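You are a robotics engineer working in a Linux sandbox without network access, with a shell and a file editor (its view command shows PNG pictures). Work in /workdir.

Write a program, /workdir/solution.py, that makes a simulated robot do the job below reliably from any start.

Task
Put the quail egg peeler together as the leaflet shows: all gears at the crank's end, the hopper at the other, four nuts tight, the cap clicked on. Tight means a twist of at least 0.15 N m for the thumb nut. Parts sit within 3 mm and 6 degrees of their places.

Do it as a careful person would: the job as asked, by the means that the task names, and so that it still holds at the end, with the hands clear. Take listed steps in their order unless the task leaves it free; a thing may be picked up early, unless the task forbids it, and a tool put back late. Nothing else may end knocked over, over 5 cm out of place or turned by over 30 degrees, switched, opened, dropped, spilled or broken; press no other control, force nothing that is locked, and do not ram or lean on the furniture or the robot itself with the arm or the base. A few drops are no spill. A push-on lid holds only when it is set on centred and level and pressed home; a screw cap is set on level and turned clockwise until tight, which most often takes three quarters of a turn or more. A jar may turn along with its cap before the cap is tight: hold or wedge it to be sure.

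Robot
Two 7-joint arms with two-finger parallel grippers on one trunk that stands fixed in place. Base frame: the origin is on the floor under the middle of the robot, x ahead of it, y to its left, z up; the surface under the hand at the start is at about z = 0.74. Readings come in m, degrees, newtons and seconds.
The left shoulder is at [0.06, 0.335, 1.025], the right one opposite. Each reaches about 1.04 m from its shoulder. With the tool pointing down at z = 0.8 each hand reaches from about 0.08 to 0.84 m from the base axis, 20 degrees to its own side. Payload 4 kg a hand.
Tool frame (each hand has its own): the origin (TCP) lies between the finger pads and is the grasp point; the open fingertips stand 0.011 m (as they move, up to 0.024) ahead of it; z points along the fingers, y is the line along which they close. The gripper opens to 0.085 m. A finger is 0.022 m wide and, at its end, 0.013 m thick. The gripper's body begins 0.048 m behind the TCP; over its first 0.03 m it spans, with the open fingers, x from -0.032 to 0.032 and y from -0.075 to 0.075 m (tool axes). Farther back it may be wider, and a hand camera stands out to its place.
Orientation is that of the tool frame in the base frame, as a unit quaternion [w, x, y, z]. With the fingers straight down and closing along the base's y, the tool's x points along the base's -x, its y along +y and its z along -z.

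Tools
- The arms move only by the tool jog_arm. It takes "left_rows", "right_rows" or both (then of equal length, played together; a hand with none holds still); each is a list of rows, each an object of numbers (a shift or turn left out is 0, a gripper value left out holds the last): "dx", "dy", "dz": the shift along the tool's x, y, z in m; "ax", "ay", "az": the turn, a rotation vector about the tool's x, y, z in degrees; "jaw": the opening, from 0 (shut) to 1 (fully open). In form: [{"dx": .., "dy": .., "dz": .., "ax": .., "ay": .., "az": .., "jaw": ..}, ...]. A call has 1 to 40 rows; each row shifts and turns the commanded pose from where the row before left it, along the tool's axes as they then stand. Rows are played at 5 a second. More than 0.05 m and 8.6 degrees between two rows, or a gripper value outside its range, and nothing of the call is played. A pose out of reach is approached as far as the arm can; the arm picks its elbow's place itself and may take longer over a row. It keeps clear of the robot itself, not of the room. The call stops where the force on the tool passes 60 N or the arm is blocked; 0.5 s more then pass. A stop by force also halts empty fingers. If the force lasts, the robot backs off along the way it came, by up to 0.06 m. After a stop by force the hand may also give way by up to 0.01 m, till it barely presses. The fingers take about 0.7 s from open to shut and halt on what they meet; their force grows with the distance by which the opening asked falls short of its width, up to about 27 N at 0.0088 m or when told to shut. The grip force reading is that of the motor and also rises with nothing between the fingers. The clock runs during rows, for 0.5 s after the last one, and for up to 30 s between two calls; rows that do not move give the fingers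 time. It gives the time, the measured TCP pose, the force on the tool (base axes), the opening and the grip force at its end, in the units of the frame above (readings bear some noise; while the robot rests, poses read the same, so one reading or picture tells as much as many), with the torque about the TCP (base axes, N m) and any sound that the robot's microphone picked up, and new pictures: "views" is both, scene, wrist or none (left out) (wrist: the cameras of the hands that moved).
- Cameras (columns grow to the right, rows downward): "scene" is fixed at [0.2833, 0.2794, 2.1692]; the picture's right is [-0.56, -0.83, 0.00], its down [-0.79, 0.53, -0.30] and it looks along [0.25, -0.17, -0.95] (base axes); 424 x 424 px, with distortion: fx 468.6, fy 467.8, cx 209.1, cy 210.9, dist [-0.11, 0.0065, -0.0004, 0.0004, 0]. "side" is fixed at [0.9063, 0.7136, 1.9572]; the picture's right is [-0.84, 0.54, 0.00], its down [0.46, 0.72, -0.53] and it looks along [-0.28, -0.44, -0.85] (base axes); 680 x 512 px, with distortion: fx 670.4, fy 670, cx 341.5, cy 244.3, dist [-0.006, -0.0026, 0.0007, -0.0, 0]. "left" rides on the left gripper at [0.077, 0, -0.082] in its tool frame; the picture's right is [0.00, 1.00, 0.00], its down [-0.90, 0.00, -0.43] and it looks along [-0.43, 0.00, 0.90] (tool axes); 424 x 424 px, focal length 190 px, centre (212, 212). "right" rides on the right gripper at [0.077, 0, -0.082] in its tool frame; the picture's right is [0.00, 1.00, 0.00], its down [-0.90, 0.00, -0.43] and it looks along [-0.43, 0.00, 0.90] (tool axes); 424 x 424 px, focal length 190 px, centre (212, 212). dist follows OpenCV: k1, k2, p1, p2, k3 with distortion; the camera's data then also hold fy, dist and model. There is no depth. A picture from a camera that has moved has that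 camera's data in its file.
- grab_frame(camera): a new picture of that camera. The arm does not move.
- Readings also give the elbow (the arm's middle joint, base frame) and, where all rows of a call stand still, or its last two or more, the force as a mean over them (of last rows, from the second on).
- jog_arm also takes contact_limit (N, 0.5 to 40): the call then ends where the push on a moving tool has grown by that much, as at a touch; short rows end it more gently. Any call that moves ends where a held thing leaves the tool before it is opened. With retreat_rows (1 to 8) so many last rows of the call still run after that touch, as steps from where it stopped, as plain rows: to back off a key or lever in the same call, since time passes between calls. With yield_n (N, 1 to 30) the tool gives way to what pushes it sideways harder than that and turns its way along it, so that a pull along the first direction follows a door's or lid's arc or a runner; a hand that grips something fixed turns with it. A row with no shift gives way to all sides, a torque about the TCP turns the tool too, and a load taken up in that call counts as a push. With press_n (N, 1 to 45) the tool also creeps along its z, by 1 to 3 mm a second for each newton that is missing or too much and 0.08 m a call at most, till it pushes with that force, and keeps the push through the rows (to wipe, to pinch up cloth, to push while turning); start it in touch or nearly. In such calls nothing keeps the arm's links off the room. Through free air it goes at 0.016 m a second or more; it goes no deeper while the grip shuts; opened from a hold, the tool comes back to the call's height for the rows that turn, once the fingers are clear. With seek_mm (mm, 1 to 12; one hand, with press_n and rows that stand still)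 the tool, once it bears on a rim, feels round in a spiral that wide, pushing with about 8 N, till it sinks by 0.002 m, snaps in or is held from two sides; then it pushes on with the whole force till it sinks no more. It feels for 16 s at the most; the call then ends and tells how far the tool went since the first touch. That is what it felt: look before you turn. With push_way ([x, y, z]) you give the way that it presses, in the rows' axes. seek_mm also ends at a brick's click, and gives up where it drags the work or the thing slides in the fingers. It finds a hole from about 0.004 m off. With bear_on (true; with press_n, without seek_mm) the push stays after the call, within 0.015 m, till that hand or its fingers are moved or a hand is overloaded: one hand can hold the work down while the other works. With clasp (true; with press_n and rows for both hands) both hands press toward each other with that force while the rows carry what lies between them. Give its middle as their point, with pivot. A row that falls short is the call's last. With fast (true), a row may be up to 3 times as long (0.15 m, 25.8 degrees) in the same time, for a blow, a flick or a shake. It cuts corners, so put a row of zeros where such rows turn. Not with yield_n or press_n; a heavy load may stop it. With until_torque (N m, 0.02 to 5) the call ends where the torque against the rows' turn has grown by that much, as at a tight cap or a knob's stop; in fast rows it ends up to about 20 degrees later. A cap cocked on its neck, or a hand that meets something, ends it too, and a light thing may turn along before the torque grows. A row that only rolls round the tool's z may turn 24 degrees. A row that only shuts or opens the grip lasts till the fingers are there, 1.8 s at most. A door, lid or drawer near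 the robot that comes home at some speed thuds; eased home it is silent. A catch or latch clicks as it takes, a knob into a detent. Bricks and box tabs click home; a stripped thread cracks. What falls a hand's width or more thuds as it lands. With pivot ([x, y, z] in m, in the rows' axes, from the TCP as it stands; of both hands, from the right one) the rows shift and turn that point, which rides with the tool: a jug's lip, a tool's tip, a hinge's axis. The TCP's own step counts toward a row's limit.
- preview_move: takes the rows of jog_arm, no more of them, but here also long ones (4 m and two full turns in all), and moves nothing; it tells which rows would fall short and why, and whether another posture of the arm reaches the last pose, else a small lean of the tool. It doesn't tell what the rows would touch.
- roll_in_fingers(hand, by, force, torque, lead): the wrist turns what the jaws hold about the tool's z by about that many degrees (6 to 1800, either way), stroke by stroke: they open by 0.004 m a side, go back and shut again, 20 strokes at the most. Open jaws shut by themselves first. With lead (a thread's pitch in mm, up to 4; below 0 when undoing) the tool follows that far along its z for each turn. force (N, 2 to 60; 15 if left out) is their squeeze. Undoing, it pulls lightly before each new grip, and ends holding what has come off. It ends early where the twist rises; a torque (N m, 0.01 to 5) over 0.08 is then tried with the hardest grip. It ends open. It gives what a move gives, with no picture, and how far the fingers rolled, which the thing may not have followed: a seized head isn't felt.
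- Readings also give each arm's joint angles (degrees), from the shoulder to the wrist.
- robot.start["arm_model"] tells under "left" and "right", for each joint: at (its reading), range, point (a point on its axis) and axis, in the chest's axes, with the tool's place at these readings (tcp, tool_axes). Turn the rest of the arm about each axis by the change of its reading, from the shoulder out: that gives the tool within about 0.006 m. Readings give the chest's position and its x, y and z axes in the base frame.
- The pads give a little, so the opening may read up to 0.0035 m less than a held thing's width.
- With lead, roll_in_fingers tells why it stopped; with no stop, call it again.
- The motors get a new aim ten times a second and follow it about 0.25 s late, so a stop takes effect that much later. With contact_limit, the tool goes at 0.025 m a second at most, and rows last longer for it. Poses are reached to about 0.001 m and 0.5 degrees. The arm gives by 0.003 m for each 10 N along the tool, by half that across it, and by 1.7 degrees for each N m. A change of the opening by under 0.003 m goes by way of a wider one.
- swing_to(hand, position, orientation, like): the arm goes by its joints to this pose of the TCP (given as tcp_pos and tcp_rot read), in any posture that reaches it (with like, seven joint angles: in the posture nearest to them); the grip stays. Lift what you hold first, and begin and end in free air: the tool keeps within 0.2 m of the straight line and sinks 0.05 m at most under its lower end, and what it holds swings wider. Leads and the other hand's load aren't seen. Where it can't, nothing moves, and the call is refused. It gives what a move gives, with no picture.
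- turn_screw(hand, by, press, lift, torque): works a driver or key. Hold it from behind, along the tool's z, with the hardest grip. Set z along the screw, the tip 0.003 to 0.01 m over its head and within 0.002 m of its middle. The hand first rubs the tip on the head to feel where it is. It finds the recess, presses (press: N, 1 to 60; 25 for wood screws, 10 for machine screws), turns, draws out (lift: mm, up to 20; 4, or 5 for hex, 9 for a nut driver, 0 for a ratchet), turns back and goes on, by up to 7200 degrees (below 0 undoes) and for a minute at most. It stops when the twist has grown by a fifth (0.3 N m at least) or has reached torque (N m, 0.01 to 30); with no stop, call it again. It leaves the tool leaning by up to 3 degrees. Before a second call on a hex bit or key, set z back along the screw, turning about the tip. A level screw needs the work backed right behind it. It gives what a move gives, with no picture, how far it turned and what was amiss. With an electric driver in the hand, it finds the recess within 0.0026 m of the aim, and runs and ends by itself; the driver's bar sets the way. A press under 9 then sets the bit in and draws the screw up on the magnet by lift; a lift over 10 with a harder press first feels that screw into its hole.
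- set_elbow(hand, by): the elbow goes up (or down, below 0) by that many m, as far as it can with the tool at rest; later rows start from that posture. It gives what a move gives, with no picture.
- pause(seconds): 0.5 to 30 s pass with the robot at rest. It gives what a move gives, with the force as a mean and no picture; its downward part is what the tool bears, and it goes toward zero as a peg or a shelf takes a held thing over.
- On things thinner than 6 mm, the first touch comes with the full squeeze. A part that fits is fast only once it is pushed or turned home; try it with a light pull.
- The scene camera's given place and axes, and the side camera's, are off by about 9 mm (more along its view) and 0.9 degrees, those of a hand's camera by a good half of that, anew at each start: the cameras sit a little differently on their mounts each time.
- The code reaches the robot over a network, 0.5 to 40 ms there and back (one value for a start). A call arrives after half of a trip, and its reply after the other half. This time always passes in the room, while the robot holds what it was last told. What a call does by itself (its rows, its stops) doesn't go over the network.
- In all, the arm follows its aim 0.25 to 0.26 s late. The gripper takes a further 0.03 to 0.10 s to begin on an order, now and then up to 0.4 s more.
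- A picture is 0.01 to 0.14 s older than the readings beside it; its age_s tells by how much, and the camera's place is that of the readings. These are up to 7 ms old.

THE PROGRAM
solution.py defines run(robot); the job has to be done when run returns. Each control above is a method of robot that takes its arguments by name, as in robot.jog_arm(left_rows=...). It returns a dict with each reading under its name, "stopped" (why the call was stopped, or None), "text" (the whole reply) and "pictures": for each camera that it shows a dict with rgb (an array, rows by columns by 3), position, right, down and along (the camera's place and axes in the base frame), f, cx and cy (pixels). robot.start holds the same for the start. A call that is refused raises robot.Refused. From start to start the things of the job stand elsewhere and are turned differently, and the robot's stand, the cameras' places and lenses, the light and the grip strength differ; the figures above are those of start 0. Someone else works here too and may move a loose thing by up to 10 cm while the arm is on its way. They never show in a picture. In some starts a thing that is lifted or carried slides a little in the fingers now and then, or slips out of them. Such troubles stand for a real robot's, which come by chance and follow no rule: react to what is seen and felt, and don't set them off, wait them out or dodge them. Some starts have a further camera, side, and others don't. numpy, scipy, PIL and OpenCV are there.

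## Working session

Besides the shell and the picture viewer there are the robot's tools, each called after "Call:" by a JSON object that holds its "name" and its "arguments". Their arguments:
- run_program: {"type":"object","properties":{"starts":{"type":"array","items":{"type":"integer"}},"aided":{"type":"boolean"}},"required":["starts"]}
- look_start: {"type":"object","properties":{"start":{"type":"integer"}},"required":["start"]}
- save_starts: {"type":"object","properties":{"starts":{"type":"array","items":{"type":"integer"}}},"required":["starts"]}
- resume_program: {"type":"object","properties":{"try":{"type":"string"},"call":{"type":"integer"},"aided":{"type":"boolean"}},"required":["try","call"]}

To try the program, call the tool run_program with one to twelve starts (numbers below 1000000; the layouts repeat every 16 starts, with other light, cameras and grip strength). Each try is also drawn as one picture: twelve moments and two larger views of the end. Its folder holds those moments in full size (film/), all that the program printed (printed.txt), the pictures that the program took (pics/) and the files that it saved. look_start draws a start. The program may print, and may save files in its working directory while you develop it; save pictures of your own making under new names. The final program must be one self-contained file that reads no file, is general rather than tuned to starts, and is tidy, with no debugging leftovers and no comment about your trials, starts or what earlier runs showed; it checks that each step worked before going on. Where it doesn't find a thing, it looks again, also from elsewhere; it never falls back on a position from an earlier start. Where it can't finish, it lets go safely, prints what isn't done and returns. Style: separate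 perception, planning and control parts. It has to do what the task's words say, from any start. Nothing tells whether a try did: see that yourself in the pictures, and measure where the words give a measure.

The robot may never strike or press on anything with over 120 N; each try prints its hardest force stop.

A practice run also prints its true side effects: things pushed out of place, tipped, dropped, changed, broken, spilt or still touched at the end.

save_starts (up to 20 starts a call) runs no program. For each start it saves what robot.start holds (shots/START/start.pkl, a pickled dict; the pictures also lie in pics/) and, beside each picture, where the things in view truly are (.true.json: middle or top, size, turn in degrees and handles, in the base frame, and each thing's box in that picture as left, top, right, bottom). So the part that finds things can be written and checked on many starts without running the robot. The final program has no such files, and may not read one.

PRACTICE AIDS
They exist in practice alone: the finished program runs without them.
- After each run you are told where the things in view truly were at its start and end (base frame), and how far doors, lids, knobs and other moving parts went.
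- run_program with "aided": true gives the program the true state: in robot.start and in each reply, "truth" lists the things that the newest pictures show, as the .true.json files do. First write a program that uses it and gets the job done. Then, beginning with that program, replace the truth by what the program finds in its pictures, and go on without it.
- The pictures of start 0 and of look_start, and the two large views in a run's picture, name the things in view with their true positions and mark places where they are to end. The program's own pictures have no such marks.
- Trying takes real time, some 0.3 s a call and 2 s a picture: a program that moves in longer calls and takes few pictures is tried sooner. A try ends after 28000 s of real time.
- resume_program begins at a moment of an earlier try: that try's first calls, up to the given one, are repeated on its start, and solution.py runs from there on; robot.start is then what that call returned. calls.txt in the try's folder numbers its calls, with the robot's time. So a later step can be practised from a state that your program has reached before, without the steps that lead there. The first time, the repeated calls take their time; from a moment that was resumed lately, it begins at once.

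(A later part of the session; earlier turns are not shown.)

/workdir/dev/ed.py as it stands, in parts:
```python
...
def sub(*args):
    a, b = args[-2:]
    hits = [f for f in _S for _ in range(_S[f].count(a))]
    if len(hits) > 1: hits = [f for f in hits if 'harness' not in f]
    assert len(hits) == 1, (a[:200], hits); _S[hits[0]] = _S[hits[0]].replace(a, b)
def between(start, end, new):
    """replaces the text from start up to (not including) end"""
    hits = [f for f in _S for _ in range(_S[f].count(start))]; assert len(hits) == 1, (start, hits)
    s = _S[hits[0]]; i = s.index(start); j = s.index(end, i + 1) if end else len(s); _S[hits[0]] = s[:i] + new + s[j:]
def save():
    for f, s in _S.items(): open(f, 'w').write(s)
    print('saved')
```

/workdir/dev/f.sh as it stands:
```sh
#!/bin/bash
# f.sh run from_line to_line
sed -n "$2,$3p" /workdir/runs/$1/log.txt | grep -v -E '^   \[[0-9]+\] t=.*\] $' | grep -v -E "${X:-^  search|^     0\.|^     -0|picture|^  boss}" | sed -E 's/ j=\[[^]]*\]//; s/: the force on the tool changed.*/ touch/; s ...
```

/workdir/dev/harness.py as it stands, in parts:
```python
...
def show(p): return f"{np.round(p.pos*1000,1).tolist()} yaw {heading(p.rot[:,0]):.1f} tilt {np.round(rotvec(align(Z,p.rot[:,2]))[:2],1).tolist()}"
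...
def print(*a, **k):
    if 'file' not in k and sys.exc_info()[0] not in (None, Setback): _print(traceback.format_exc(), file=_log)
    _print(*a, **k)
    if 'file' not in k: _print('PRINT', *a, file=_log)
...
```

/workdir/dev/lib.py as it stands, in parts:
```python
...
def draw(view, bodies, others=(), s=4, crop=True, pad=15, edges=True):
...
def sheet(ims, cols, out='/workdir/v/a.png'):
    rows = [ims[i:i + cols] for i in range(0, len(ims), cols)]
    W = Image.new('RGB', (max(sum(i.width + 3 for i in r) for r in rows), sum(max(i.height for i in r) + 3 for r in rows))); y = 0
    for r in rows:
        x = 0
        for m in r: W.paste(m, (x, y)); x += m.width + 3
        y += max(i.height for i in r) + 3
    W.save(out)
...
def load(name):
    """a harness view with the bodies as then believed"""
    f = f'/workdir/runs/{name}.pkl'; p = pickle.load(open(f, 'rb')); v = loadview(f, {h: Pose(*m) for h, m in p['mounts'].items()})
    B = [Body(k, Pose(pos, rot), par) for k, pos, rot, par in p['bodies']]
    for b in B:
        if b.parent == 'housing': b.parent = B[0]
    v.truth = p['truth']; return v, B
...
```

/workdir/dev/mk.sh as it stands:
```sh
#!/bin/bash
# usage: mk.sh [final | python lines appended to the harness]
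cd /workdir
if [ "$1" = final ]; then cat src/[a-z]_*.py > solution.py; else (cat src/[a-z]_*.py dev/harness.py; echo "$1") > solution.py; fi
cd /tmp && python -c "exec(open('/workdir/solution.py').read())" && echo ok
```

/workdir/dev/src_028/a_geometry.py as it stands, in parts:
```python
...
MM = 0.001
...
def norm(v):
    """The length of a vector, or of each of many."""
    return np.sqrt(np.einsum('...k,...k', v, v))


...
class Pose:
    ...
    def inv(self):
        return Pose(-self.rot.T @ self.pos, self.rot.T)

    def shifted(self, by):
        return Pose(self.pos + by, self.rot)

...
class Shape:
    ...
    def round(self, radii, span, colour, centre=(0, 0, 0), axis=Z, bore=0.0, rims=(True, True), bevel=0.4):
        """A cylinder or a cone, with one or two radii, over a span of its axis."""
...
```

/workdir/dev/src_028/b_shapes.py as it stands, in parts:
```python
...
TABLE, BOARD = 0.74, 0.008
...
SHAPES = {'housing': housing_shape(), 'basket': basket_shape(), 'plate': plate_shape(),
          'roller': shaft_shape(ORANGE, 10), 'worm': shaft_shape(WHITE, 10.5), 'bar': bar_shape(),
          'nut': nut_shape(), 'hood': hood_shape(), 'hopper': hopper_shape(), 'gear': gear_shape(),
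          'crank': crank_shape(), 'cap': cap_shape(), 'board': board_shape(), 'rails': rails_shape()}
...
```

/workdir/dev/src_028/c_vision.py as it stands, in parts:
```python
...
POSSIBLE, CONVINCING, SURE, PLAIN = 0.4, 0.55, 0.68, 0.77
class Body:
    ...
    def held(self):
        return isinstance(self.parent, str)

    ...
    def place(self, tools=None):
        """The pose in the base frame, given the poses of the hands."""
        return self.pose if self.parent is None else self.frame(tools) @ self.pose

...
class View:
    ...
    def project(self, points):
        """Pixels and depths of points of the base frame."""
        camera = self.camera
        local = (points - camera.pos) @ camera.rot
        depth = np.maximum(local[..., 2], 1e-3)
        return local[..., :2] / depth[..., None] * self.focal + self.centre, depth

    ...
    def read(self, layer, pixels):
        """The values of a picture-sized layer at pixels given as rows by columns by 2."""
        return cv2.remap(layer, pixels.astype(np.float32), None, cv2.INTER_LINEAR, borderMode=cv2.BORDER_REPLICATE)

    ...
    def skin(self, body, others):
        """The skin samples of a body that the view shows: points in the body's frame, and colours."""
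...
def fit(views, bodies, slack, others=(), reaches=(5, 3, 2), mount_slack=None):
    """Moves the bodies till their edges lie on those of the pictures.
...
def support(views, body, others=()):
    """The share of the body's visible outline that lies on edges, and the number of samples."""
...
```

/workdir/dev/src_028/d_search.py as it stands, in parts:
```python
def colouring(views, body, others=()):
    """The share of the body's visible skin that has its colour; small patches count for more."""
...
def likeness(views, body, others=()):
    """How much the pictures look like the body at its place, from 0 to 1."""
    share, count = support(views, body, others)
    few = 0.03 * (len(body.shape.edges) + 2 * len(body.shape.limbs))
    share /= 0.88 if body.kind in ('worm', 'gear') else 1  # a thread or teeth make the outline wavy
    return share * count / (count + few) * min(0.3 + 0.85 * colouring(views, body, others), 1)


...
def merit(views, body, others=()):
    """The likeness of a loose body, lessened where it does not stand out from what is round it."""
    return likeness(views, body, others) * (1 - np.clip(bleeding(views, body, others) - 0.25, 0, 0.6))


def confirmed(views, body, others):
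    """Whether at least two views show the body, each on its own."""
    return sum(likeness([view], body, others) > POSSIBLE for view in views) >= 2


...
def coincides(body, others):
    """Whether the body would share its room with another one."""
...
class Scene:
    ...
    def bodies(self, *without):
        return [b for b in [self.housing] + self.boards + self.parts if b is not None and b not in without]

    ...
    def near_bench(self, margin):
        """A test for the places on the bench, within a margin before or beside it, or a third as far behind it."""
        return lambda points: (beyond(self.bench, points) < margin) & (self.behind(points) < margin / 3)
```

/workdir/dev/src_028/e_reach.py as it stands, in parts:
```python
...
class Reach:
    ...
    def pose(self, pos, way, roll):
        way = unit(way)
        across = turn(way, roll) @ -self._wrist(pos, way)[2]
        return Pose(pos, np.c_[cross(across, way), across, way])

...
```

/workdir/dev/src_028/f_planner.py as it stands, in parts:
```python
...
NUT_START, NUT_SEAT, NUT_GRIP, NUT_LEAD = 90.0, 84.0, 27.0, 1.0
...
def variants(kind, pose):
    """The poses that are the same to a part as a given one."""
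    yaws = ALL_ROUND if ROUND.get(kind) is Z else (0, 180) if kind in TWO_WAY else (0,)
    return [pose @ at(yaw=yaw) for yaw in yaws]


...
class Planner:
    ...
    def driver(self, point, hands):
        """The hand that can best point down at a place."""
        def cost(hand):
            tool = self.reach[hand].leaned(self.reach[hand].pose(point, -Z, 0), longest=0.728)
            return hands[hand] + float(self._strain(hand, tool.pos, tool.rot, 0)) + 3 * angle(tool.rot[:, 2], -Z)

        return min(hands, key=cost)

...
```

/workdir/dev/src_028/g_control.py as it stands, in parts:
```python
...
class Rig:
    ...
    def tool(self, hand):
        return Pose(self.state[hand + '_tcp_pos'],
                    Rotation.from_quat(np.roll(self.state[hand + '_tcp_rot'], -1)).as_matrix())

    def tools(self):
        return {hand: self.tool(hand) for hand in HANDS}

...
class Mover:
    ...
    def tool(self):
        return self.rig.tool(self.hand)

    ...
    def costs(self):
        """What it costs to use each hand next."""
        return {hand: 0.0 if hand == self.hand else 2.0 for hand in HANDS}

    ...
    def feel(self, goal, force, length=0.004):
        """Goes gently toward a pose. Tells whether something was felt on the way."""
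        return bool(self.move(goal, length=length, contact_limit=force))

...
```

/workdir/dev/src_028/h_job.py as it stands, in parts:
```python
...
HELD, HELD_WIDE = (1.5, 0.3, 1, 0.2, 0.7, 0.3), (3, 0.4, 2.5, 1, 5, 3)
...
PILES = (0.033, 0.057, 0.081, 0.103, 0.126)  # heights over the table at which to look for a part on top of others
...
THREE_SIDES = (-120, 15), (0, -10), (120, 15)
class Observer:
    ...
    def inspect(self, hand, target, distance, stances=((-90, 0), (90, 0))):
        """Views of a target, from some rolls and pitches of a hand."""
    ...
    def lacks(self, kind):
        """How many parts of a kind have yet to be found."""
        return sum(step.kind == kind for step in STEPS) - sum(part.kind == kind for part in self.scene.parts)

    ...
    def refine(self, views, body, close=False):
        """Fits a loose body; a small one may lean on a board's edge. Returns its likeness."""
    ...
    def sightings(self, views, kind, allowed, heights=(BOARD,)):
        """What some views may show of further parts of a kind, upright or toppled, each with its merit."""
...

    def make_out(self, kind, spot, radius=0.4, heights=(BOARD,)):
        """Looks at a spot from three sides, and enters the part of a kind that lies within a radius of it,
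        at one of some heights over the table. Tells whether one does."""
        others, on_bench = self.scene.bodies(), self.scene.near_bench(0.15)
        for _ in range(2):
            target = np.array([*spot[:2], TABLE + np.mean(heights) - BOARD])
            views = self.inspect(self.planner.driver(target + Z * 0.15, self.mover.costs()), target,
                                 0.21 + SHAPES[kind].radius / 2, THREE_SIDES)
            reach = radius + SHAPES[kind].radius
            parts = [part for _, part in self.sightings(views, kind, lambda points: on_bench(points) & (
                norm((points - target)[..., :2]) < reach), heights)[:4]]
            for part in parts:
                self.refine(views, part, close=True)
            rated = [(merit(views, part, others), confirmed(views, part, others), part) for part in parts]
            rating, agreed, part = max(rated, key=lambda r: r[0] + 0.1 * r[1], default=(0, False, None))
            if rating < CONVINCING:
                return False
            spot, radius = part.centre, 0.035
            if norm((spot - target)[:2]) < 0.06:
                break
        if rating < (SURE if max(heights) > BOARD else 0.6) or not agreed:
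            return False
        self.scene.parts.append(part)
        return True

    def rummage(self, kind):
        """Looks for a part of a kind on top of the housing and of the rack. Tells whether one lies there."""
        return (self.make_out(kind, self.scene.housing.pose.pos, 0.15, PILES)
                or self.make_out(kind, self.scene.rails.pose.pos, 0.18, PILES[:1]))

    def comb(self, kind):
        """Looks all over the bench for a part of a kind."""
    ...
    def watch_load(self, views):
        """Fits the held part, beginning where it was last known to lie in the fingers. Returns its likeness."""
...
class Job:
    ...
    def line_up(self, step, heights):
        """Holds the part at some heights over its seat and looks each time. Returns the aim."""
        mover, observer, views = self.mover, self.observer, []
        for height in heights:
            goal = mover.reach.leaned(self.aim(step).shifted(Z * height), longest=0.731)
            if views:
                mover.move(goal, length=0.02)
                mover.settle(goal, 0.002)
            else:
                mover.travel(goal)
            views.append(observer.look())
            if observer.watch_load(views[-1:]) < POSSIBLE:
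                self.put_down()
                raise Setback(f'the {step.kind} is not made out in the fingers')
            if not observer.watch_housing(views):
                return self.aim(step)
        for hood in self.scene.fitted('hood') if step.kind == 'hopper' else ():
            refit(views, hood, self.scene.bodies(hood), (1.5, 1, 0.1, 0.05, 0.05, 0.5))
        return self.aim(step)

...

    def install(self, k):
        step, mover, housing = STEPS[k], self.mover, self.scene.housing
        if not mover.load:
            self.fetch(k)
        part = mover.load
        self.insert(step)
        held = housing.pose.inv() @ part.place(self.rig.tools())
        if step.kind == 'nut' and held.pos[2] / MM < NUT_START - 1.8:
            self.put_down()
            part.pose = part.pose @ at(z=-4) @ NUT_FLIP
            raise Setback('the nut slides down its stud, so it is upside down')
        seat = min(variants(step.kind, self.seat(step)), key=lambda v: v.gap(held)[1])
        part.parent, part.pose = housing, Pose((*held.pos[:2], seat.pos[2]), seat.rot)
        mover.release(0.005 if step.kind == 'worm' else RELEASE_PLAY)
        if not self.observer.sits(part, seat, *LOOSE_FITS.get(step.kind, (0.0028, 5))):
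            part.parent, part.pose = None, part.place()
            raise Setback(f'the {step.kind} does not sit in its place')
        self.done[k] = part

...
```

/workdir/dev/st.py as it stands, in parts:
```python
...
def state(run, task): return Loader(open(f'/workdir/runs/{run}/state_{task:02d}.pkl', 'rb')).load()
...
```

```bash
cd /workdir; grep -H -E 'feel: (True|False) off .*\[-?8[3-7]\.[0-9], -?6[6-9]\.[0-9], (7[0-9]|8[0-8])\.[0-9]\]' runs/*/log.txt | cut -c1-160; grep -n -A16 '^PAINTS' src/*.py | cut -c1-170; grep -H 'refit cap 0\.[0-4]. .*in hand' -B2 runs/02[4-8]*/log.txt | grep 'picture\|refit cap' | cut -c1-110; cat dev/lib.py dev/st.py
```

```text
runs/018_start29/log.txt:  feel: False off [-0.6, 0.8, 1.4] [-85.6, -66.9, 88.5] yaw -0.1 tilt [0.4, 0.3]
src/c_vision.py:7:PAINTS = {GREEN: ((68, 125), (0.18, 0.6), (0.15, 1)), YELLOW: ((37, 52), (0.48, 1), (0.3, 1)),
src/c_vision.py-8-          WHITE: ((15, 70), (0, 0.26), (0.5, 1)), ORANGE: ((10, 18), (0.58, 1), (0.25, 1)),
src/c_vision.py-9-          STEEL: ((-180, 180), (0, 0.15), (0.4, 1)), BRASS: ((36, 70), (0.1, 1), (0.28, 1)),
src/c_vision.py-10-          GOLD: ((40, 62), (0.36, 1), (0.2, 1)), BLUE: ((200, 235), (0.33, 1), (0.1, 0.8)),
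src/c_vision.py-11-          BLACK: ((-180, 180), (0, 0.3), (0, 0.52)), RED: ((-5, 13), (0.48, 1), (0.22, 1)),
src/c_vision.py-12-          WOOD: ((15, 32), (0.33, 0.75), (0.15, 0.9))}
src/c_vision.py-13-# The ratings from which a sighting is worth a closer look, is taken for true, and leaves no doubt
src/c_vision.py-14-# about a large part or a small one.
src/c_vision.py-15-POSSIBLE, CONVINCING, SURE, PLAIN = 0.4, 0.55, 0.68, 0.77
src/c_vision.py-16-
src/c_vision.py-17-
src/c_vision.py-18-class Body:
src/c_vision.py-19-    """A thing of a known kind; its pose counts from the room, a hand or another body."""
src/c_vision.py-20-
src/c_vision.py-21-    def __init__(self, kind, pose, parent=None):
src/c_vision.py-22-        self.kind, self.shape, self.pose, self.parent = kind, SHAPES[kind], pose, parent
src/c_vision.py-23-
runs/024_start90/log.txt-   [872] picture v265 lag 1.5
runs/024_start90/log.txt:  refit cap 0.45 n=23 in hand moved [-0.2, 0.0, -0.2] [-0.0, 0.0, -0.0]  0.5s
runs/024_start90/log.txt-   [875] picture v266 lag 1.7
runs/024_start90/log.txt:  refit cap 0.48 n=23 in hand moved [-0.5, 0.1, -0.2] [-0.0, -0.0, -0.0]  0.4s
runs/025_start104/log.txt-   [904] picture v264 lag 1.2
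runs/025_start104/log.txt:  refit cap 0.45 n=24 in hand moved [0.0, 0.2, 0.1] [-0.0, 0.0, 0.0]  0.7s
runs/025_start104/log.txt-   [906] picture v265 lag 1.3
runs/025_start104/log.txt:  refit cap 0.43 n=24 in hand moved [0.3, 0.2, 0.2] [-0.0, 0.1, 0.0]  0.6s
runs/028_start1207/log.txt-   [470] picture v127 lag 1.1
runs/028_start1207/log.txt:  refit cap 0.36 n=23 in hand moved [-0.3, -0.1, 0.1] [0.0, 0.0, -0.0]  0.5s
runs/028_start1208/log.txt-   [477] picture v115 lag 1.4
runs/028_start1208/log.txt:  refit cap 0.43 n=23 in hand moved [0.0, 0.1, -0.1] [0.0, -0.0, 0.0]  0.5s
import glob, pickle, sys, os, time
from PIL import Image, ImageDraw
for f in sorted(glob.glob('/workdir/src/[a-z]_*.py')):
    exec(compile(open(f).read(), f, 'exec'), globals())
def quat(q): return Rotation.from_quat([q[1], q[2], q[3], q[0]]).as_matrix()
CAM_IN_TOOL = Pose([0.077, 0, -0.082], Rotation.from_matrix(np.array([[0, 1, 0], [-0.9025, 0, -0.4306], [-0.4306, 0, 0.9025]]).T).as_matrix())
def oldview(name, mounts):
    run, n = name.split('/'); p = pickle.load(open(glob.glob(f'/workdir/runs/{run}_*/{n}.pkl')[0], 'rb'))
    k = int(n.split('_')[1]); hand = 'left' if (k < 32 if run == '004' else k < 14) else 'right'
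    r = p['reply']
    if hand + '_tcp_pos' in r:
        tools = {hand: Pose(r[hand + '_tcp_pos'], quat(r[hand + '_tcp_rot']))}; w = {hand: max(r[hand + '_width'], 0)}
    else:
        u, _, vt = np.linalg.svd(np.c_[p['right'], p['down'], p['along']])
        tools = {hand: Pose(p['position'], u @ vt) @ CAM_IN_TOOL.inv()}; w = {hand: .085}
    v = View(p, hand, tools, w, mounts); v.name = name; v.rgb = p['rgb']; return v
def draw(view, bodies, others=(), s=4, crop=True, pad=15, edges=True):
    rgb = getattr(view, 'rgb', None)
    if rgb is None: rgb = view.image.clip(0, 255).astype(np.uint8)
    pts = []
    for b in bodies:
        t = Trace(view, b, list(bodies) + list(others))
        if not len(t): continue
        t.search(2); m, w, _ = t.errors(1.0)
        pts += [(p, n, mm, ww, r) for p, n, mm, ww, r in zip(t.pixels, t.normals, m, w, t.rim)]
    x0 = y0 = 0; x1 = y1 = 424
    if crop is True and pts:
        P = np.array([p[0] for p in pts]); x0, y0 = np.maximum(P.min(0) - pad, 0).astype(int); x1, y1 = np.minimum(P.max(0) + pad, 424).astype(int)
    elif isinstance(crop, tuple): x0, y0, x1, y1 = crop
    if s > 20: s = s / max(x1 - x0, y1 - y0)
    im = Image.fromarray(rgb[y0:y1, x0:x1]).resize((int((x1 - x0) * s), int((y1 - y0) * s)), Image.BICUBIC); d = ImageDraw.Draw(im)
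    for p, n, m, w, r in pts if edges else []:
        q = (p - [x0, y0] + .5) * s; t = np.array([n[1], -n[0]]) * max(2, s * .6)
        d.line([tuple(q - t), tuple(q + t)], fill=((255, 0, 255) if r else (0, 90, 255)) if w > .15 else (255, 0, 0))
    d.text((3, 3), getattr(view, 'name', ''), fill=(255, 255, 0))
    return im
def sheet(ims, cols, out='/workdir/v/a.png'):
    rows = [ims[i:i + cols] for i in range(0, len(ims), cols)]
    W = Image.new('RGB', (max(sum(i.width + 3 for i in r) for r in rows), sum(max(i.height for i in r) + 3 for r in rows))); y = 0
    for r in rows:
        x = 0
        for m in r: W.paste(m, (x, y)); x += m.width + 3
        y += max(i.height for i in r) + 3
    W.save(out)
def show(p): return f"{np.round(p.pos*1000,2).tolist()} yaw {heading(p.rot[:,0]):.2f} tilt {np.round(rotvec(align(Z,p.rot[:,2]))[:2],2).tolist()}"
def faces(views, body, others=()):
    """per solid and face: how far the pictures say that it lies farther out (mm)"""
    keys = {}; rows = []
    sh = body.shape
    for v in views:
        t = Trace(v, body, others)
        if not len(t): continue
        t.search(2.5); m, w, local = t.errors(1.0)
        rate = np.c_[t.normals, -(t.normals * local[:, :2]).sum(1) / local[:, 2]] * v.focal / local[:, 2:]
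        g = rate @ v.camera.rot.T @ body.place(v.tools).rot * MM
        for i in range(len(t)):
            k = t.solid[i]; C = sh.corners[k]; lo, hi = C.min(0), C.max(0); mid = (lo + hi) / 2; p = t.points[i]; e = []
            if len(C) == 24:
                a = sh.hulls[k][-2, :3]; ai = int(np.abs(a).argmax()); d = p - mid; d[ai] = 0
                e.append(((k, 'r', round(np.linalg.norm(d) / MM / 2) * 2 if np.linalg.norm(d) < .75 * (hi - lo)[ai - 1] / 2 else 'out'), g[i] @ unit(d)))
                if abs(t.tangents[i] @ a) < .5: s = p[ai] > mid[ai]; e.append(((k, 'xyz'[ai], round((hi if s else lo)[ai] / MM, 1)), g[i, ai]))
            else:
                for ai in range(3):
                    if abs(t.tangents[i, ai]) < .1: s = p[ai] > mid[ai]; e.append(((k, 'xyz'[ai], round((hi if s else lo)[ai] / MM, 1)), g[i, ai]))
            rows.append((e, m[i], w[i]))
            for kk, _ in e: keys.setdefault(kk, len(keys))
    A = np.zeros((len(rows), len(keys)))
    for i, (e, m, w) in enumerate(rows):
        for kk, c in e: A[i, keys[kk]] = c
    b = np.array([r[1] for r in rows]); w = np.array([r[2] for r in rows])
    N = A.T @ (A * w[:, None]) + np.eye(len(keys)) * .1; x = np.linalg.solve(N, A.T @ (w * b)); sd = np.sqrt(np.diag(np.linalg.inv(N)))
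    out = {}
    for kk, j in keys.items():
        if sd[j] < .5: out.setdefault(kk[0], []).append(f"{kk[1]}{kk[2]}:{x[j]:+.2f}")
    for k in sorted(out): print('  ', k, ' '.join(sorted(out[k])))
def names(run, pat): return [f"{run}/{os.path.basename(f)[:-4]}" for f in sorted(glob.glob(f'/workdir/runs/{run}_*/{pat}.pkl'))]
import json
KIND = {'peeler housing': 'housing', 'shell basket': 'basket', 'bearing plate': 'plate', 'clamp bar': 'bar', 'rubber roller': 'roller', 'feed worm': 'worm', 'peeler hood': 'hood', 'egg hopper': 'hopper', 'crown gear': 'gear', 'crank': 'crank', 'thumb nut': 'nut'}
def truth(k):
    seen = []
    for f in sorted(glob.glob(f'/workdir/shots/{k % 16}/pics/*.true.json')):
        t = json.load(open(f)); t = t if isinstance(t, list) else t['things']
        for e in t:
            if e['name'] in KIND and not any(e['name'] == o['name'] and np.allclose(e['centre'], o['centre'], atol=2e-3) for o in seen): seen.append(e)
    out = []
    for e in seen:
        kind = KIND[e['name']]; R = turn(Z, [v for kk, v in e.items() if 'turn' in kk or 'yaw' in kk][0])
        out.append(Body(kind, Pose(np.array(e['centre']) - R @ SHAPES[kind].middle, R)))
    return out
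def loadview(f, mounts):
    p = pickle.load(open(f, 'rb'))
    v = View(p, p['hand'], {h: Pose(*t) for h, t in p['tools'].items()}, p['widths'], mounts); v.rgb = p['rgb']; v.name = '/'.join(f.split('/')[-2:])[:-4]; return v
def loadviews(run, pat, mounts): return [loadview(f, mounts) for f in sorted(glob.glob(f'/workdir/runs/{run}/{pat}.pkl'))]
def load(name):
    """a harness view with the bodies as then believed"""
    f = f'/workdir/runs/{name}.pkl'; p = pickle.load(open(f, 'rb')); v = loadview(f, {h: Pose(*m) for h, m in p['mounts'].items()})
    B = [Body(k, Pose(pos, rot), par) for k, pos, rot, par in p['bodies']]
    for b in B:
        if b.parent == 'housing': b.parent = B[0]
    v.truth = p['truth']; return v, B
def nearest(B, kind, v, point=None):
    point = v.tools[v.hand].pos if point is None else np.array(point)
    return min((b for b in B if b.kind == kind), key=lambda b: np.linalg.norm(b.place(v.tools).pos - point))
exec(open('/workdir/dev/lib.py').read())
class Loader(pickle.Unpickler):
    def persistent_load(s, i): return None if i[0] == 'robot' else globals()[i[1]] if i[0] == 'class' else SHAPES[i[1]]
def state(run, task): return Loader(open(f'/workdir/runs/{run}/state_{task:02d}.pkl', 'rb')).load()
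def plan_text(p): return p and f"{p.hand} cost {p.cost:.1f} grip {np.round(p.grip.held.pos*1000).tolist()} w {p.grip.width*1000:.0f}"
```

```bash
cd /workdir; export OMP_NUM_THREADS=1; cat > dev/t50.py <<'EOF'
exec(open('/workdir/dev/lib.py').read())
ims=[]
for n in ['024_start90/v265','025_start104/v265','028_start1207/v127','028_start1208/v115','028_start1207/v129']:
    v,B=load(n); b=[x for x in B if x.held][0]; o=[x for x in B if x is not b]
    fit([v],[b],[HELD],o)
    pts,col=v.skin(b,o); px=v.project(b.place(v.tools)(pts))[0]; rgb=v.read(v.image,px[None])[0]
    print(n,np.round(support([v],b,o),2),round(colouring([v],b,o),2),round(likeness([v],b,o),2),np.round(np.percentile(rgb,[10,50,90],axis=0)).tolist())
    ims.append(draw(v,[b],o,s=300))
sheet(ims,5)
EOF
python dev/t50.py
```

```text
024_start90/v265 [ 0.49 23.  ] 0.87 0.45 [[52.0, 50.0, 51.0], [101.0, 94.0, 94.0], [120.0, 117.0, 114.0]]
025_start104/v265 [ 0.65 24.  ] 0.64 0.5 [[34.0, 33.0, 34.0], [48.0, 47.0, 49.0], [128.0, 121.0, 120.0]]
028_start1207/v127 [ 0.6 22.6] 0.43 0.36 [[23.0, 22.0, 22.0], [38.0, 37.0, 39.0], [89.0, 90.0, 99.0]]
028_start1208/v115 [ 0.73 24.  ] 0.52 0.49 [[23.0, 22.0, 21.0], [40.0, 38.0, 34.0], [102.0, 96.0, 89.0]]
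028_start1207/v129 [ 0.81 20.6 ] 0.9 0.73 [[64.0, 63.0, 63.0], [107.0, 107.0, 107.0], [161.0, 154.0, 151.0]]
```

View /workdir/v/a.png

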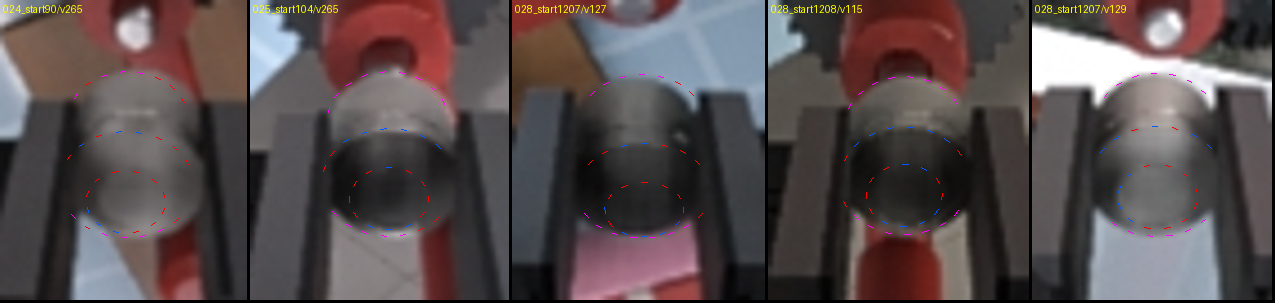

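```bash
cd /workdir; for f in $(grep -l 'not made out' runs/*/log.txt); do grep -B14 'not made out' $f | grep 'in hand' | cut -c1-110 | sed "s|^|$f|"; done; grep -h 'PRINT While\|PRINT Not' runs/02[2-8]*/log.txt | sed -E 's/\(.*//' | sort | uniq -c | sort -rn | head -40; cat dev/ed.py; cat dev/t43.py
```

```text
runs/028_start1207/log.txt  refit cap 0.36 n=23 in hand moved [-0.3, -0.1, 0.1] [0.0, 0.0, -0.0]  0.5s
     19 PRINT While fitting the nut: the nut has left the fingers.
     17 PRINT While fitting the roller: there is no way to take the roller to its place.
      9 PRINT While tightening a nut: the nut does not come tight.
      9 PRINT While fitting the plate: there is no way to take the plate to its place.
      8 PRINT While fitting the nut: there is no way to take the nut to its place.
      8 PRINT While fitting the nut: no nut is seen.
      7 PRINT While fitting the nut: the fingers met something before they were round the nut.
      6 PRINT While fitting the worm: there is no way to take the worm to its place.
      6 PRINT While fitting the hood: no hood is seen.
      6 PRINT While fitting the gear: no gear is seen.
      6 PRINT While fitting the cap: no cap is seen.
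      5 PRINT While fitting the worm: the worm has left the fingers.
      5 PRINT While fitting the worm: no worm is seen.
      5 PRINT While fitting the hood: the hood has left the fingers.
      5 PRINT While fitting the cap: the cap has left the fingers.
      4 PRINT While fitting the plate: the plate has left the fingers.
      4 PRINT While fitting the nut: the nut is not where it was.
      4 PRINT While fitting the nut: the fingers did not close on the nut as planned.
      4 PRINT While fitting the basket: the basket has left the fingers.
      4 PRINT While fitting the bar: the bar has left the fingers.
      4 PRINT While fitting the bar: the bar does not go into its place.
      3 PRINT While fitting the roller: the roller has left the fingers.
      3 PRINT While fitting the roller: the roller cannot be fitted as it lies in the fingers.
      3 PRINT While fitting the hopper: the hopper has left the fingers.
      3 PRINT While fitting the hopper: no hopper is seen.
      3 PRINT While fitting the gear: the gear is not where it was.
      3 PRINT While fitting the gear: the gear has left the fingers.
      3 PRINT While fitting the crank: no crank is seen.
      3 PRINT While finding the parts: the housing is not seen.
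      3 PRINT Not seen in place: nut, nut, nut
      2 PRINT While fitting the worm: the worm does not sit in its place.
      2 PRINT While fitting the roller: the roller does not sit in its place.
      2 PRINT While fitting the hopper: the hopper is not where it was.
      2 PRINT While fitting the gear: the gear does not sit in its place.
      2 PRINT While fitting the crank: the crank has left the fingers.
      2 PRINT While fitting the cap: the fingers did not close on the cap as planned.
      2 PRINT While fitting the bar: the bar does not sit in its place.
      2 PRINT While fitting the bar: no bar is seen.
      2 PRINT Not seen in place: nut, nut, nut, nut
      2 PRINT Not seen in place: bar, nut, nut, nut, nut
import glob as _g
_S = {f: open(f).read() for f in _g.glob('/workdir/src/*.py') + ['/workdir/dev/harness.py']}
def sub(*args):
    a, b = args[-2:]
    hits = [f for f in _S for _ in range(_S[f].count(a))]
    if len(hits) > 1: hits = [f for f in hits if 'harness' not in f]
    assert len(hits) == 1, (a[:200], hits); _S[hits[0]] = _S[hits[0]].replace(a, b)
def between(start, end, new):
    """replaces the text from start up to (not including) end"""
    hits = [f for f in _S for _ in range(_S[f].count(start))]; assert len(hits) == 1, (start, hits)
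    s = _S[hits[0]]; i = s.index(start); j = s.index(end, i + 1) if end else len(s); _S[hits[0]] = s[:i] + new + s[j:]
def save():
    for f, s in _S.items(): open(f, 'w').write(s)
    print('saved')
exec(open('/workdir/dev/st.py').read())
# make_out on recorded views: run task first_view kind mode
def trial(run,task,first,kind,piles):
    J=state(run,task); V=[load(f'{run}/v{first+k:03d}') for k in range(3)]; B=V[0][1]; views=[v for v,_ in V]; sc=J.scene
    sc.housing=B[0]; sc.parts=[b for b in B[3:] if not b.held]
    calls=[]
    def inspect(hand,target,*a): calls.append(target); return views
    J.observer.inspect=inspect; t0=time.time()
    _m=merit; globals()['merit']=lambda v,p,o: (lambda r:(calls and sys._getframe(2).f_code.co_name in ('make_out','<listcomp>') and print('    ',round(r,2),show(p.pose)),r)[1])(_m(v,p,o))
    ok=J.observer.make_out(kind,sc.housing.pose.pos,*((0.15,PILES) if piles else ())); globals()['merit']=_m
    T=[t for v in views for t in v.truth if kind in t['name'].split()[-1]]; b=sc.parts[-1]
    print(run,kind,ok,len(calls),ok and (np.round(b.pose(b.shape.middle)*1000).tolist(),show(b.pose)),[(t['centre'],t['yaw'],t['tilt']) for t in T[:1]],f'{time.time()-t0:.0f}s',flush=True)
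    if ok: print('      plan',plan_text(J.planner.assignment(kind,[J.goals(s) for s in STEPS if s.kind==kind][-1:],.02,J.rig.tools(),J.mover.costs())[1]))
for a in sys.argv[1:]:
    run,task,first,kind,p=a.split(':'); trial('025_start'+run,int(task),int(first),kind,int(p))
```

```bash
cd /workdir; grep -c 'does not come tight' runs/0*/log.txt | grep -v ':0'; echo; cat runs/02[1-8]*/log.txt | grep roll_in_fingers | sed -E 's/.*fingers rolled: ([0-9]+)\.0 \| strokes: ([0-9]+)(.*)/\1 \2 \3/' | awk '{b=int($1/60)*60; k=b" "($4=="stopped:"?"stop":"nostop"); c[k]++} END{for(k in c) print k, c[k]}' | sort -n; grep -c 'fingers rolled: 360.0' runs/02[1-8]*/log.txt | grep -v ':0'; cat runs/02[1-8]*/log.txt | grep roll_in_fingers | sed -E 's/.*strokes: [0-9]+//' | sort | uniq -c
```

```text
runs/018_start22/log.txt:2
runs/023_start76/log.txt:8
runs/028_start1210/log.txt:1

0 stop 103
60 stop 18
120 stop 11
180 stop 11
240 stop 5
300 stop 2
360 nostop 29
runs/023_start76/log.txt:24
runs/024_start81/log.txt:2
runs/028_start1210/log.txt:3
     29 
    150  | stopped: the twist at the wrist rose to the torque asked for
```

```bash
cd /workdir; n=$(grep -n 'does not come tight' runs/023_start76/log.txt | head -1 | cut -d: -f1); X='^  search|^     0\.|watch_h' dev/f.sh 023_start76 $((n-42)) $((n+4)) | cut -c1-150; echo; n=$(grep -n 'rolled: 360' runs/024_start81/log.txt | head -1 | cut -d: -f1); sed -n "$((n-12)),$((n+9))p" runs/024_start81/log.txt | cut -c1-200; grep -n 'def def\|^SHAPES' src/b_shapes.py; grep -n -A3 "'nut'" src/b_shapes.py | head -30
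```

```text
   [313] picture v080
  refit nut 0.84 n=41 [453.5,-349.0,735.9] yaw -97.2 tilt [11.3,-4.7] moved [-0.1,-0.6,-0.1] [0.2,0.6,0.2] true-fit [120.1,384.4,88.2] yaw 57.0 tilt 0
  refine nut 0.84 [453.5,-349.0,735.9] yaw -97.2 tilt [11.3,-4.7] true-fit [120.1,384.4,88.2] yaw 57.0 tilt 0
  feel: False off [1.1,0.3,1.6] 
   [320] picture v081
  refit nut 0.76 n=29 in hand moved [0.1,-0.4,0] [-0.1,-12.5,0] true-fit [13.0,138.0,-72.6] yaw 160.0 tilt 0
   [323] picture v082
  refit nut 0.77 n=29 in hand moved [-0.1,0,0] [0,0,0] true-fit [13.7,135.7,-20.7] yaw 160.0 tilt 0
   [327] t=964.5 10 r [402.8,47.1,863.2] w=23.1 F=[1.0,1.8,1.1] Tz=0.0 stopped in row 7 (right hand) touch
  feel: True off [-0.2,-1.0,6.4] [-85.0,-68.8,93.4] yaw -90.0 tilt [0.5,-0.2]
   [328] t=974.2 2 r [403.1,49.7,848.5] w=23.1 F=[0.7,1.2,0] Tz=0.01 the right tool went since the first touch: [0,0.002,-0.0016] | stopped in row 2 (
   [331] picture v083
  refit nut 0.71 n=40 [-85.0,-65.6,89.8] yaw -90.0 tilt [0,0] moved [-0.2,1.1,-0.2] [0,0,0] true-fit [13.0,133.3,-4.0] yaw 160.0 tilt 0
TASK 19 tightening a nut (11,) after call 331 t=977 wall 20:02:42
   [333] picture v084
  refit nut 0.83 n=41 [-85.1,-67.8,82.3] yaw -0.0 tilt [0,0] moved [-0.1,0.2,-7.5] [0,0,0] true-fit [13.2,136.0,3.5] yaw 160.0 tilt 0
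  feel: False off [0.4,0.7,-1.4] 
   [336] t=1006.4 roll_in_fingers r [403.2,49.3,848.3] w=36.1 F=[-0.3,-0.1,0.1] Tz=-0.02 fingers rolled: 360.0 | strokes: 3
   [338] t=1031.9 roll_in_fingers r [403.5,49.6,848.2] w=35.1 F=[-0.2,-0.7,0.1] Tz=-0.02 fingers rolled: 360.0 | strokes: 3
   [340] t=1058.0 roll_in_fingers r [402.2,49.1,848.0] w=35.1 F=[-0.4,-0.2,0.5] Tz=0.03 fingers rolled: 360.0 | strokes: 3
PRINT While tightening a nut: the nut does not come tight.
   [342] t=1084.4 roll_in_fingers r [402.9,49.6,848.4] w=35.1 F=[1.4,-0.2,-0.8] Tz=0.01 fingers rolled: 360.0 | strokes: 3
   [344] t=1111.0 roll_in_fingers r [403.0,48.8,848.4] w=35.1 F=[0.1,0,0.3] Tz=0.03 fingers rolled: 360.0 | strokes: 3

   [254] t=635.5 12 l [543.8, 65.5, 889.5] w=33.0 F=[-0.8, 0.0, -0.6] Tz=-0.01 j=[14, 44, -28, 77, 21, 64, 31] 
   [255] picture v062 lag 1.1
  watch_housing True [  0.9 294.8] [609.9, -20.4, 739.8] yaw 88.3 tilt [0.1, -0.0] true-fit [0.7, 0.6, 0.2] yaw 88.0 tilt 0 0s
  refit nut 0.86 n=41 [85.0, 68.1, 85.5] yaw 0.0 tilt [-0.0, -0.0] moved [-0.0, 0.1, -0.3] [-0.0, -0.0, 0.0] true-fit [0.6, 0.6, 0.6] yaw 169.0 tilt 0 0.1s
   [256] t=638.6 11 l [544.6, 68.7, 850.6] w=33.0 F=[-0.4, 0.0, 0.3] Tz=0.0 j=[13, 46, -28, 80, 23, 60, 29] 
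  feel: False off [0.2, 2.3, -1.8] 
   [257] t=647.2 25 l [544.7, 66.7, 853.4] w=33.0 F=[-0.6, 0.0, 1.3] Tz=0.0 j=[-2, 63, -71, 78, 59, 79, 107] 
   [258] t=656.6 28 l [544.1, 64.8, 850.2] w=33.5 F=[0.7, 0.1, 0.6] Tz=-0.01 j=[-1, 62, -68, 78, 57, 77, 115] 
   [259] picture v063 lag 1.0
  watch_housing True [  0.84 293.6 ] [609.7, -20.4, 739.8] yaw 88.2 tilt [0.1, -0.0] true-fit [0.9, 0.5, 0.2] yaw 88.0 tilt 0 0s
  refit nut 0.81 n=42 [85.0, 68.0, 84.3] yaw -0.0 tilt [0.0, 0.0] moved [0.0, 0.0, 0.3] [0.0, 0.0, -0.0] true-fit [0.7, 0.4, -0.2] yaw 35.0 tilt 0 0.0s
   [260] t=659.9 10 l [544.3, 66.3, 851.9] w=33.5 F=[-0.4, -0.1, -0.5] Tz=-0.01 j=[59, 55, 62, 81, -50, 73, 14] 
   [261] t=685.5 roll_in_fingers l [545.2, 66.5, 851.2] w=36.1 F=[0.0, 0.0, 0.3] Tz=0.0 j=[11, 48, -33, 79, 27, 61, 138] fingers rolled: 360.0 | strokes: 3
   [262] t=689.2 11 l [543.6, 66.7, 850.8] w=36.1 F=[-0.5, 1.1, -0.6] Tz=-0.01 j=[59, 56, 63, 82, -51, 73, -4] 
   [263] t=726.6 roll_in_fingers l [544.7, 67.3, 848.7] w=35.3 F=[0.0, -0.1, -0.4] Tz=0.0 j=[35, 44, 12, 80, -10, 58, 42] fingers rolled: 244.0 | strokes: 5 | stopped: the twist at the wrist rose to t
   [264] picture v064 lag 0.9
  watch_housing True [  0.86 235.8 ] [610.0, -20.3, 739.5] yaw 88.2 tilt [0.1, -0.0] true-fit [0.5, 0.4, 0.5] yaw 88.0 tilt 0 0s
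  refit nut 0.80 n=44 [84.8, 68.2, 84.1] yaw -0.0 tilt [-0.0, -0.0] moved [-0.2, 0.2, -0.2] [-0.0, -0.0, -0.0] true-fit [0.6, 0.5, 0.2] yaw -60.0 tilt 0 0.0s
TASK 15 tightening a nut (9,) after call 264 t=727 wall 21:40:05
   [265] t=730.1 13 l [681.1, 62.7, 887.2] w=32.7 F=[-1.0, 0.2, -0.4] Tz=-0.01 j=[26, 60, 10, 37, -9, 84, 46] 
   [266] picture v065 lag 1.3
  watch_housing True [  0.89 314.6 ] [609.5, -20.5, 739.7] yaw 88.2 tilt [0.1, -0.0] true-fit [1.1, 0.6, 0.3] yaw 88.0 tilt 0 0s
170:SHAPES = {'housing': housing_shape(), 'basket': basket_shape(), 'plate': plate_shape(),
172:          'nut': nut_shape(), 'hood': hood_shape(), 'hopper': hopper_shape(), 'gear': gear_shape(),
173-          'crank': crank_shape(), 'cap': cap_shape(), 'board': board_shape(), 'rails': rails_shape()}
174-
175-# The axis about which a round part may be turned freely, and the parts that look the same half turned.
176:ROUND = {'roller': X, 'worm': X, 'nut': Z, 'hopper': Z, 'gear': Z, 'cap': Z}
177-TWO_WAY = ('basket', 'plate', 'bar', 'board')
178-# The parts that topple, with their own directions that may then point down; each is a step from those before it.
179-RESTS = {kind: [turn(Y, -tilt) @ -Z for tilt in tilts] for kind, tilts in (
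180:    ('nut', (0, 90, 47, 180)), ('cap', (0, 90, 141.5, 180)), ('hopper', (0, 72.3, 180)), ('gear', (0, 54.7)))}
181-RESTS.update(crank=[-Z, Y, -Y], plate=[-Z, X, Y], hood=[-Z, Y, -Y, X, -X, turn(Y, 10) @ Z])
182-# The same for all the ways in which parts may lie; the long ones may have an end up on something.
183-LIES = {**RESTS, **dict.fromkeys(('roller', 'worm', 'bar'), [turn(Y, slant) @ -Z for slant in (0, 13, -13)])}
--
185:BASINS = {'nut': 20, 'cap': 20, 'hopper': 14, 'gear': 6, 'crank': 14, 'plate': 0, 'hood': 10}
186-
```

```bash
cd /workdir; export OMP_NUM_THREADS=1; cat > /tmp/e.py <<'EOF'
exec(open('/workdir/dev/ed.py').read())
between("    def make_out(self, kind, spot", "    def rummage(self", '''    def make_out(self, kind, spot, radius=0.4, heights=(BOARD,)):
        """Looks at a spot from three sides, and enters the part of a kind that lies within a radius of it,
        at one of some heights over the table, with any that is plainly seen next to it. Tells whether one does."""
        others, on_bench = self.scene.bodies(), self.scene.near_bench(0.15)
        for _ in range(2):
            target = np.array([*spot[:2], TABLE + np.mean(heights) - BOARD])
            views = self.inspect(self.planner.driver(target + Z * 0.15, self.mover.costs()), target,
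                                 0.21 + SHAPES[kind].radius / 2, THREE_SIDES)
            reach = radius + SHAPES[kind].radius
            parts = [part for _, part in self.sightings(views, kind, lambda points: on_bench(points) & (
                norm((points - target)[..., :2]) < reach), heights)[:4]]
            for part in parts:
                self.refine(views, part, close=True)
            rated = sorted(((merit(views, part, others), confirmed(views, part, others), part)
                            for part in parts if not coincides(part, others)), key=lambda r: -r[0] - 0.1 * r[1])
            if not rated or rated[0][0] < CONVINCING:
                return False
            rating, agreed, part = rated[0]
            spot, radius = part.centre, 0.035
            if norm((spot - target)[:2]) < 0.06:
                break
        if rating < (SURE if max(heights) > BOARD else 0.6) or not agreed:
            return False
        self.scene.parts.append(part)
        for rating, agreed, part in rated[1:]:
            near = norm((part.centre - target)[:2]) < 0.06
            if rating > PLAIN and agreed and near and self.lacks(kind) and not coincides(part, self.scene.parts):
                self.scene.parts.append(part)
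        return True

''')
sub("if observer.watch_load(views[-1:]) < POSSIBLE:\n", "if observer.watch_load(views[-1:]) < POSSIBLE - 0.15:  # it may lie in the gripper's shadow\n")
sub('''    def install(self, k):
''', '''    def slides_down(self, nut):
        """Whether a held nut goes on down its stud where its thread should have taken."""
        def depth():
            return NUT_START - (self.scene.housing.pose.inv() @ nut.place(self.rig.tools())).pos[2] / MM

        if depth() > 1.8:
            self.mover.feel(self.mover.tool.shifted(-Z * 0.004), 3, length=0.0015)
        return depth() > 3.8

    def install(self, k):
''')
sub('''        held = housing.pose.inv() @ part.place(self.rig.tools())
        if step.kind == 'nut' and held.pos[2] / MM < NUT_START - 1.8:
''', '''        if step.kind == 'nut' and self.slides_down(part):
''')
sub('''        seat = min(variants(step.kind, self.seat(step)), key=''', '''        held = housing.pose.inv() @ part.place(self.rig.tools())
        seat = min(variants(step.kind, self.seat(step)), key=''')
save()
EOF
python /tmp/e.py; cat > dev/t51.py <<'EOF'
exec(open('/workdir/dev/st.py').read())
def trial(run,task,first,kind,spot,radius,heights=(BOARD,)):
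    J=state(run,task); V=[load(f'{run}/v{first+k:03d}') for k in range(3)]; B=V[0][1]; views=[v for v,_ in V]; sc=J.scene
    sc.housing=B[0]; sc.boards=B[1:3]; sc.parts=[b for b in B[3:] if not b.held]; n=len(sc.parts)
    J.observer.inspect=lambda *a: views; t0=time.time()
    ok=J.observer.make_out(kind,np.array([*spot,740])*MM,radius,heights)
    print(run,first,kind,ok,[show(b.pose) for b in sc.parts[n:]],f'{time.time()-t0:.0f}s',flush=True)
trial('028_start1201',1,20,'nut',(431,-260),0.035)
trial('028_start1201',1,71,'nut',(433,-219),0.4)
trial('028_start1201',1,77,'nut',(573,-286),0.18,PILES[:1])
EOF
grep -n 'picture\|make_out' runs/028_start1201/log.txt | sed -n 15,36p | cut -c1-80; python dev/t51.py
```

```text
saved
40:   [33] picture v015 lag 1.3
42:   [35] picture v016 lag 1.5
121:   [38] picture v017 lag 1.1
123:   [40] picture v018 lag 0.9
125:   [42] picture v019 lag 1.3
146:  make_out nut near [447.0, -426.0] [447.2, -427.5, 740.0] yaw 118.7 tilt [0
148:   [44] picture v020 lag 1.0
150:   [46] picture v021 lag 0.7
152:   [48] picture v022 lag 1.1
176:  make_out nut near [431.0, -260.0] [434.0, -219.5, 748.0] yaw -0.1 tilt [0.
179:   [51] picture v023 lag 1.4
181:   [53] picture v024 lag 1.2
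183:   [55] picture v025 lag 0.9
188:  make_out nut near [559.0, 159.0] NONE 24s
191:   [58] picture v026 lag 1.3
193:   [60] picture v027 lag 1.1
195:   [62] picture v028 lag 0.8
208:  make_out nut near [718.0, -459.0] NONE 29s
210:   [64] picture v029 lag 0.9
212:   [66] picture v030 lag 0.9
214:   [68] picture v031 lag 1.1
227:  make_out nut near [684.0, -459.0] NONE 27s
028_start1201 20 nut True ['[434.02, -219.54, 748.0] yaw -0.05 tilt [0.0, 0.0]', '[432.86, -260.7, 748.0] yaw -0.14 tilt [0.0, 0.0]'] 8s
028_start1201 71 nut True ['[433.22, -219.43, 748.0] yaw -0.08 tilt [0.0, 0.0]', '[426.68, -269.66, 748.0] yaw 4.42 tilt [0.0, 0.0]'] 12s
028_start1201 77 nut False [] 9s
```

```bash
cd /workdir; cp -r src dev/src_029; dev/mk.sh; awk 'length>120' src/*.py | wc -l
```

```text
ok
0
```

Call:
{"name": "run_program", "arguments": {"starts": [1211,1212,1213,1214,1215,1216,1217,1218,1219,1220,1221,1222], "aided": false}}

```text
start 1211: the simulator could not run this start; take another

start 1212: the simulator could not run this start; take another

start 1213: the simulator could not run this start; take another

start 1214: the program did not end by itself; ended at 85 s after 35 calls; force stops 0; side effects: none; picture: runs/029_start1214/film.png
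truly, at the start (base frame, m): peeler housing middle [0.569, 0.128, 0.806], turned -161.0 degrees; shell basket middle [0.583, 0.476, 0.765], turned -90.0 degrees; bearing plate middle [0.781, -0.078, 0.781], turned -91.0 degrees; clamp bar middle [0.543, -0.136, 0.76], turned -91.0 degrees; bearing plate middle [0.779, -0.202, 0.781], turned -91.0 degrees; clamp bar middle [0.587, -0.137, 0.76], turned -91.0 degrees; rubber roller middle [0.633, -0.141, 0.766], turned -91.0 degrees; rubber roller middle [0.679, -0.141, 0.766], turned -91.0 degrees; feed worm middle [0.725, -0.142, 0.766], turned -91.0 degrees; peeler hood middle [0.725, 0.476, 0.782], turned -90.0 degrees; egg hopper middle [0.74, 0.345, 0.771], turned -90.0 degrees; crown gear middle [0.598, 0.362, 0.772], turned -3.0 degrees; crank middle [0.487, 0.478, 0.767], turned -90.0 degrees; thumb nut middle [0.437, -0.062, 0.747], turned -7.0 degrees; thumb nut middle [0.434, -0.127, 0.747], turned -74.0 degrees; thumb nut middle [0.449, -0.179, 0.747], turned -85.0 degrees
truly, at the end (base frame, m): peeler housing middle [0.569, 0.128, 0.806], turned -161.0 degrees; shell basket middle [0.583, 0.476, 0.765], turned -90.0 degrees; bearing plate middle [0.781, -0.078, 0.781], turned -91.0 degrees; clamp bar middle [0.543, -0.136, 0.76], turned -91.0 degrees; bearing plate middle [0.779, -0.202, 0.781], turned -91.0 degrees; clamp bar middle [0.587, -0.137, 0.76], turned -91.0 degrees; rubber roller middle [0.633, -0.141, 0.766], turned -91.0 degrees; rubber roller middle [0.679, -0.141, 0.766], turned -91.0 degrees; feed worm middle [0.725, -0.142, 0.766], turned -91.0 degrees; peeler hood middle [0.725, 0.476, 0.782], turned -90.0 degrees; egg hopper middle [0.74, 0.345, 0.771], turned -90.0 degrees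; crown gear middle [0.598, 0.362, 0.772], turned -3.0 degrees; crank middle [0.487, 0.478, 0.767], turned -90.0 degrees; thumb nut middle [0.437, -0.062, 0.747], turned -7.0 degrees; thumb nut middle [0.434, -0.127, 0.747], turned -74.0 degrees; thumb nut middle [0.449, -0.179, 0.747], turned -85.0 degrees

start 1215: the simulator could not run this start; take another

start 1216: the simulator could not run this start; take another

start 1217: the simulator could not run this start; take another

start 1218: the simulator could not run this start; take another

start 1219: the simulator could not run this start; take another

start 1220: the simulator could not run this start; take another

start 1221: the simulator could not run this start; take another

start 1222: the simulator could not run this start; take another
```

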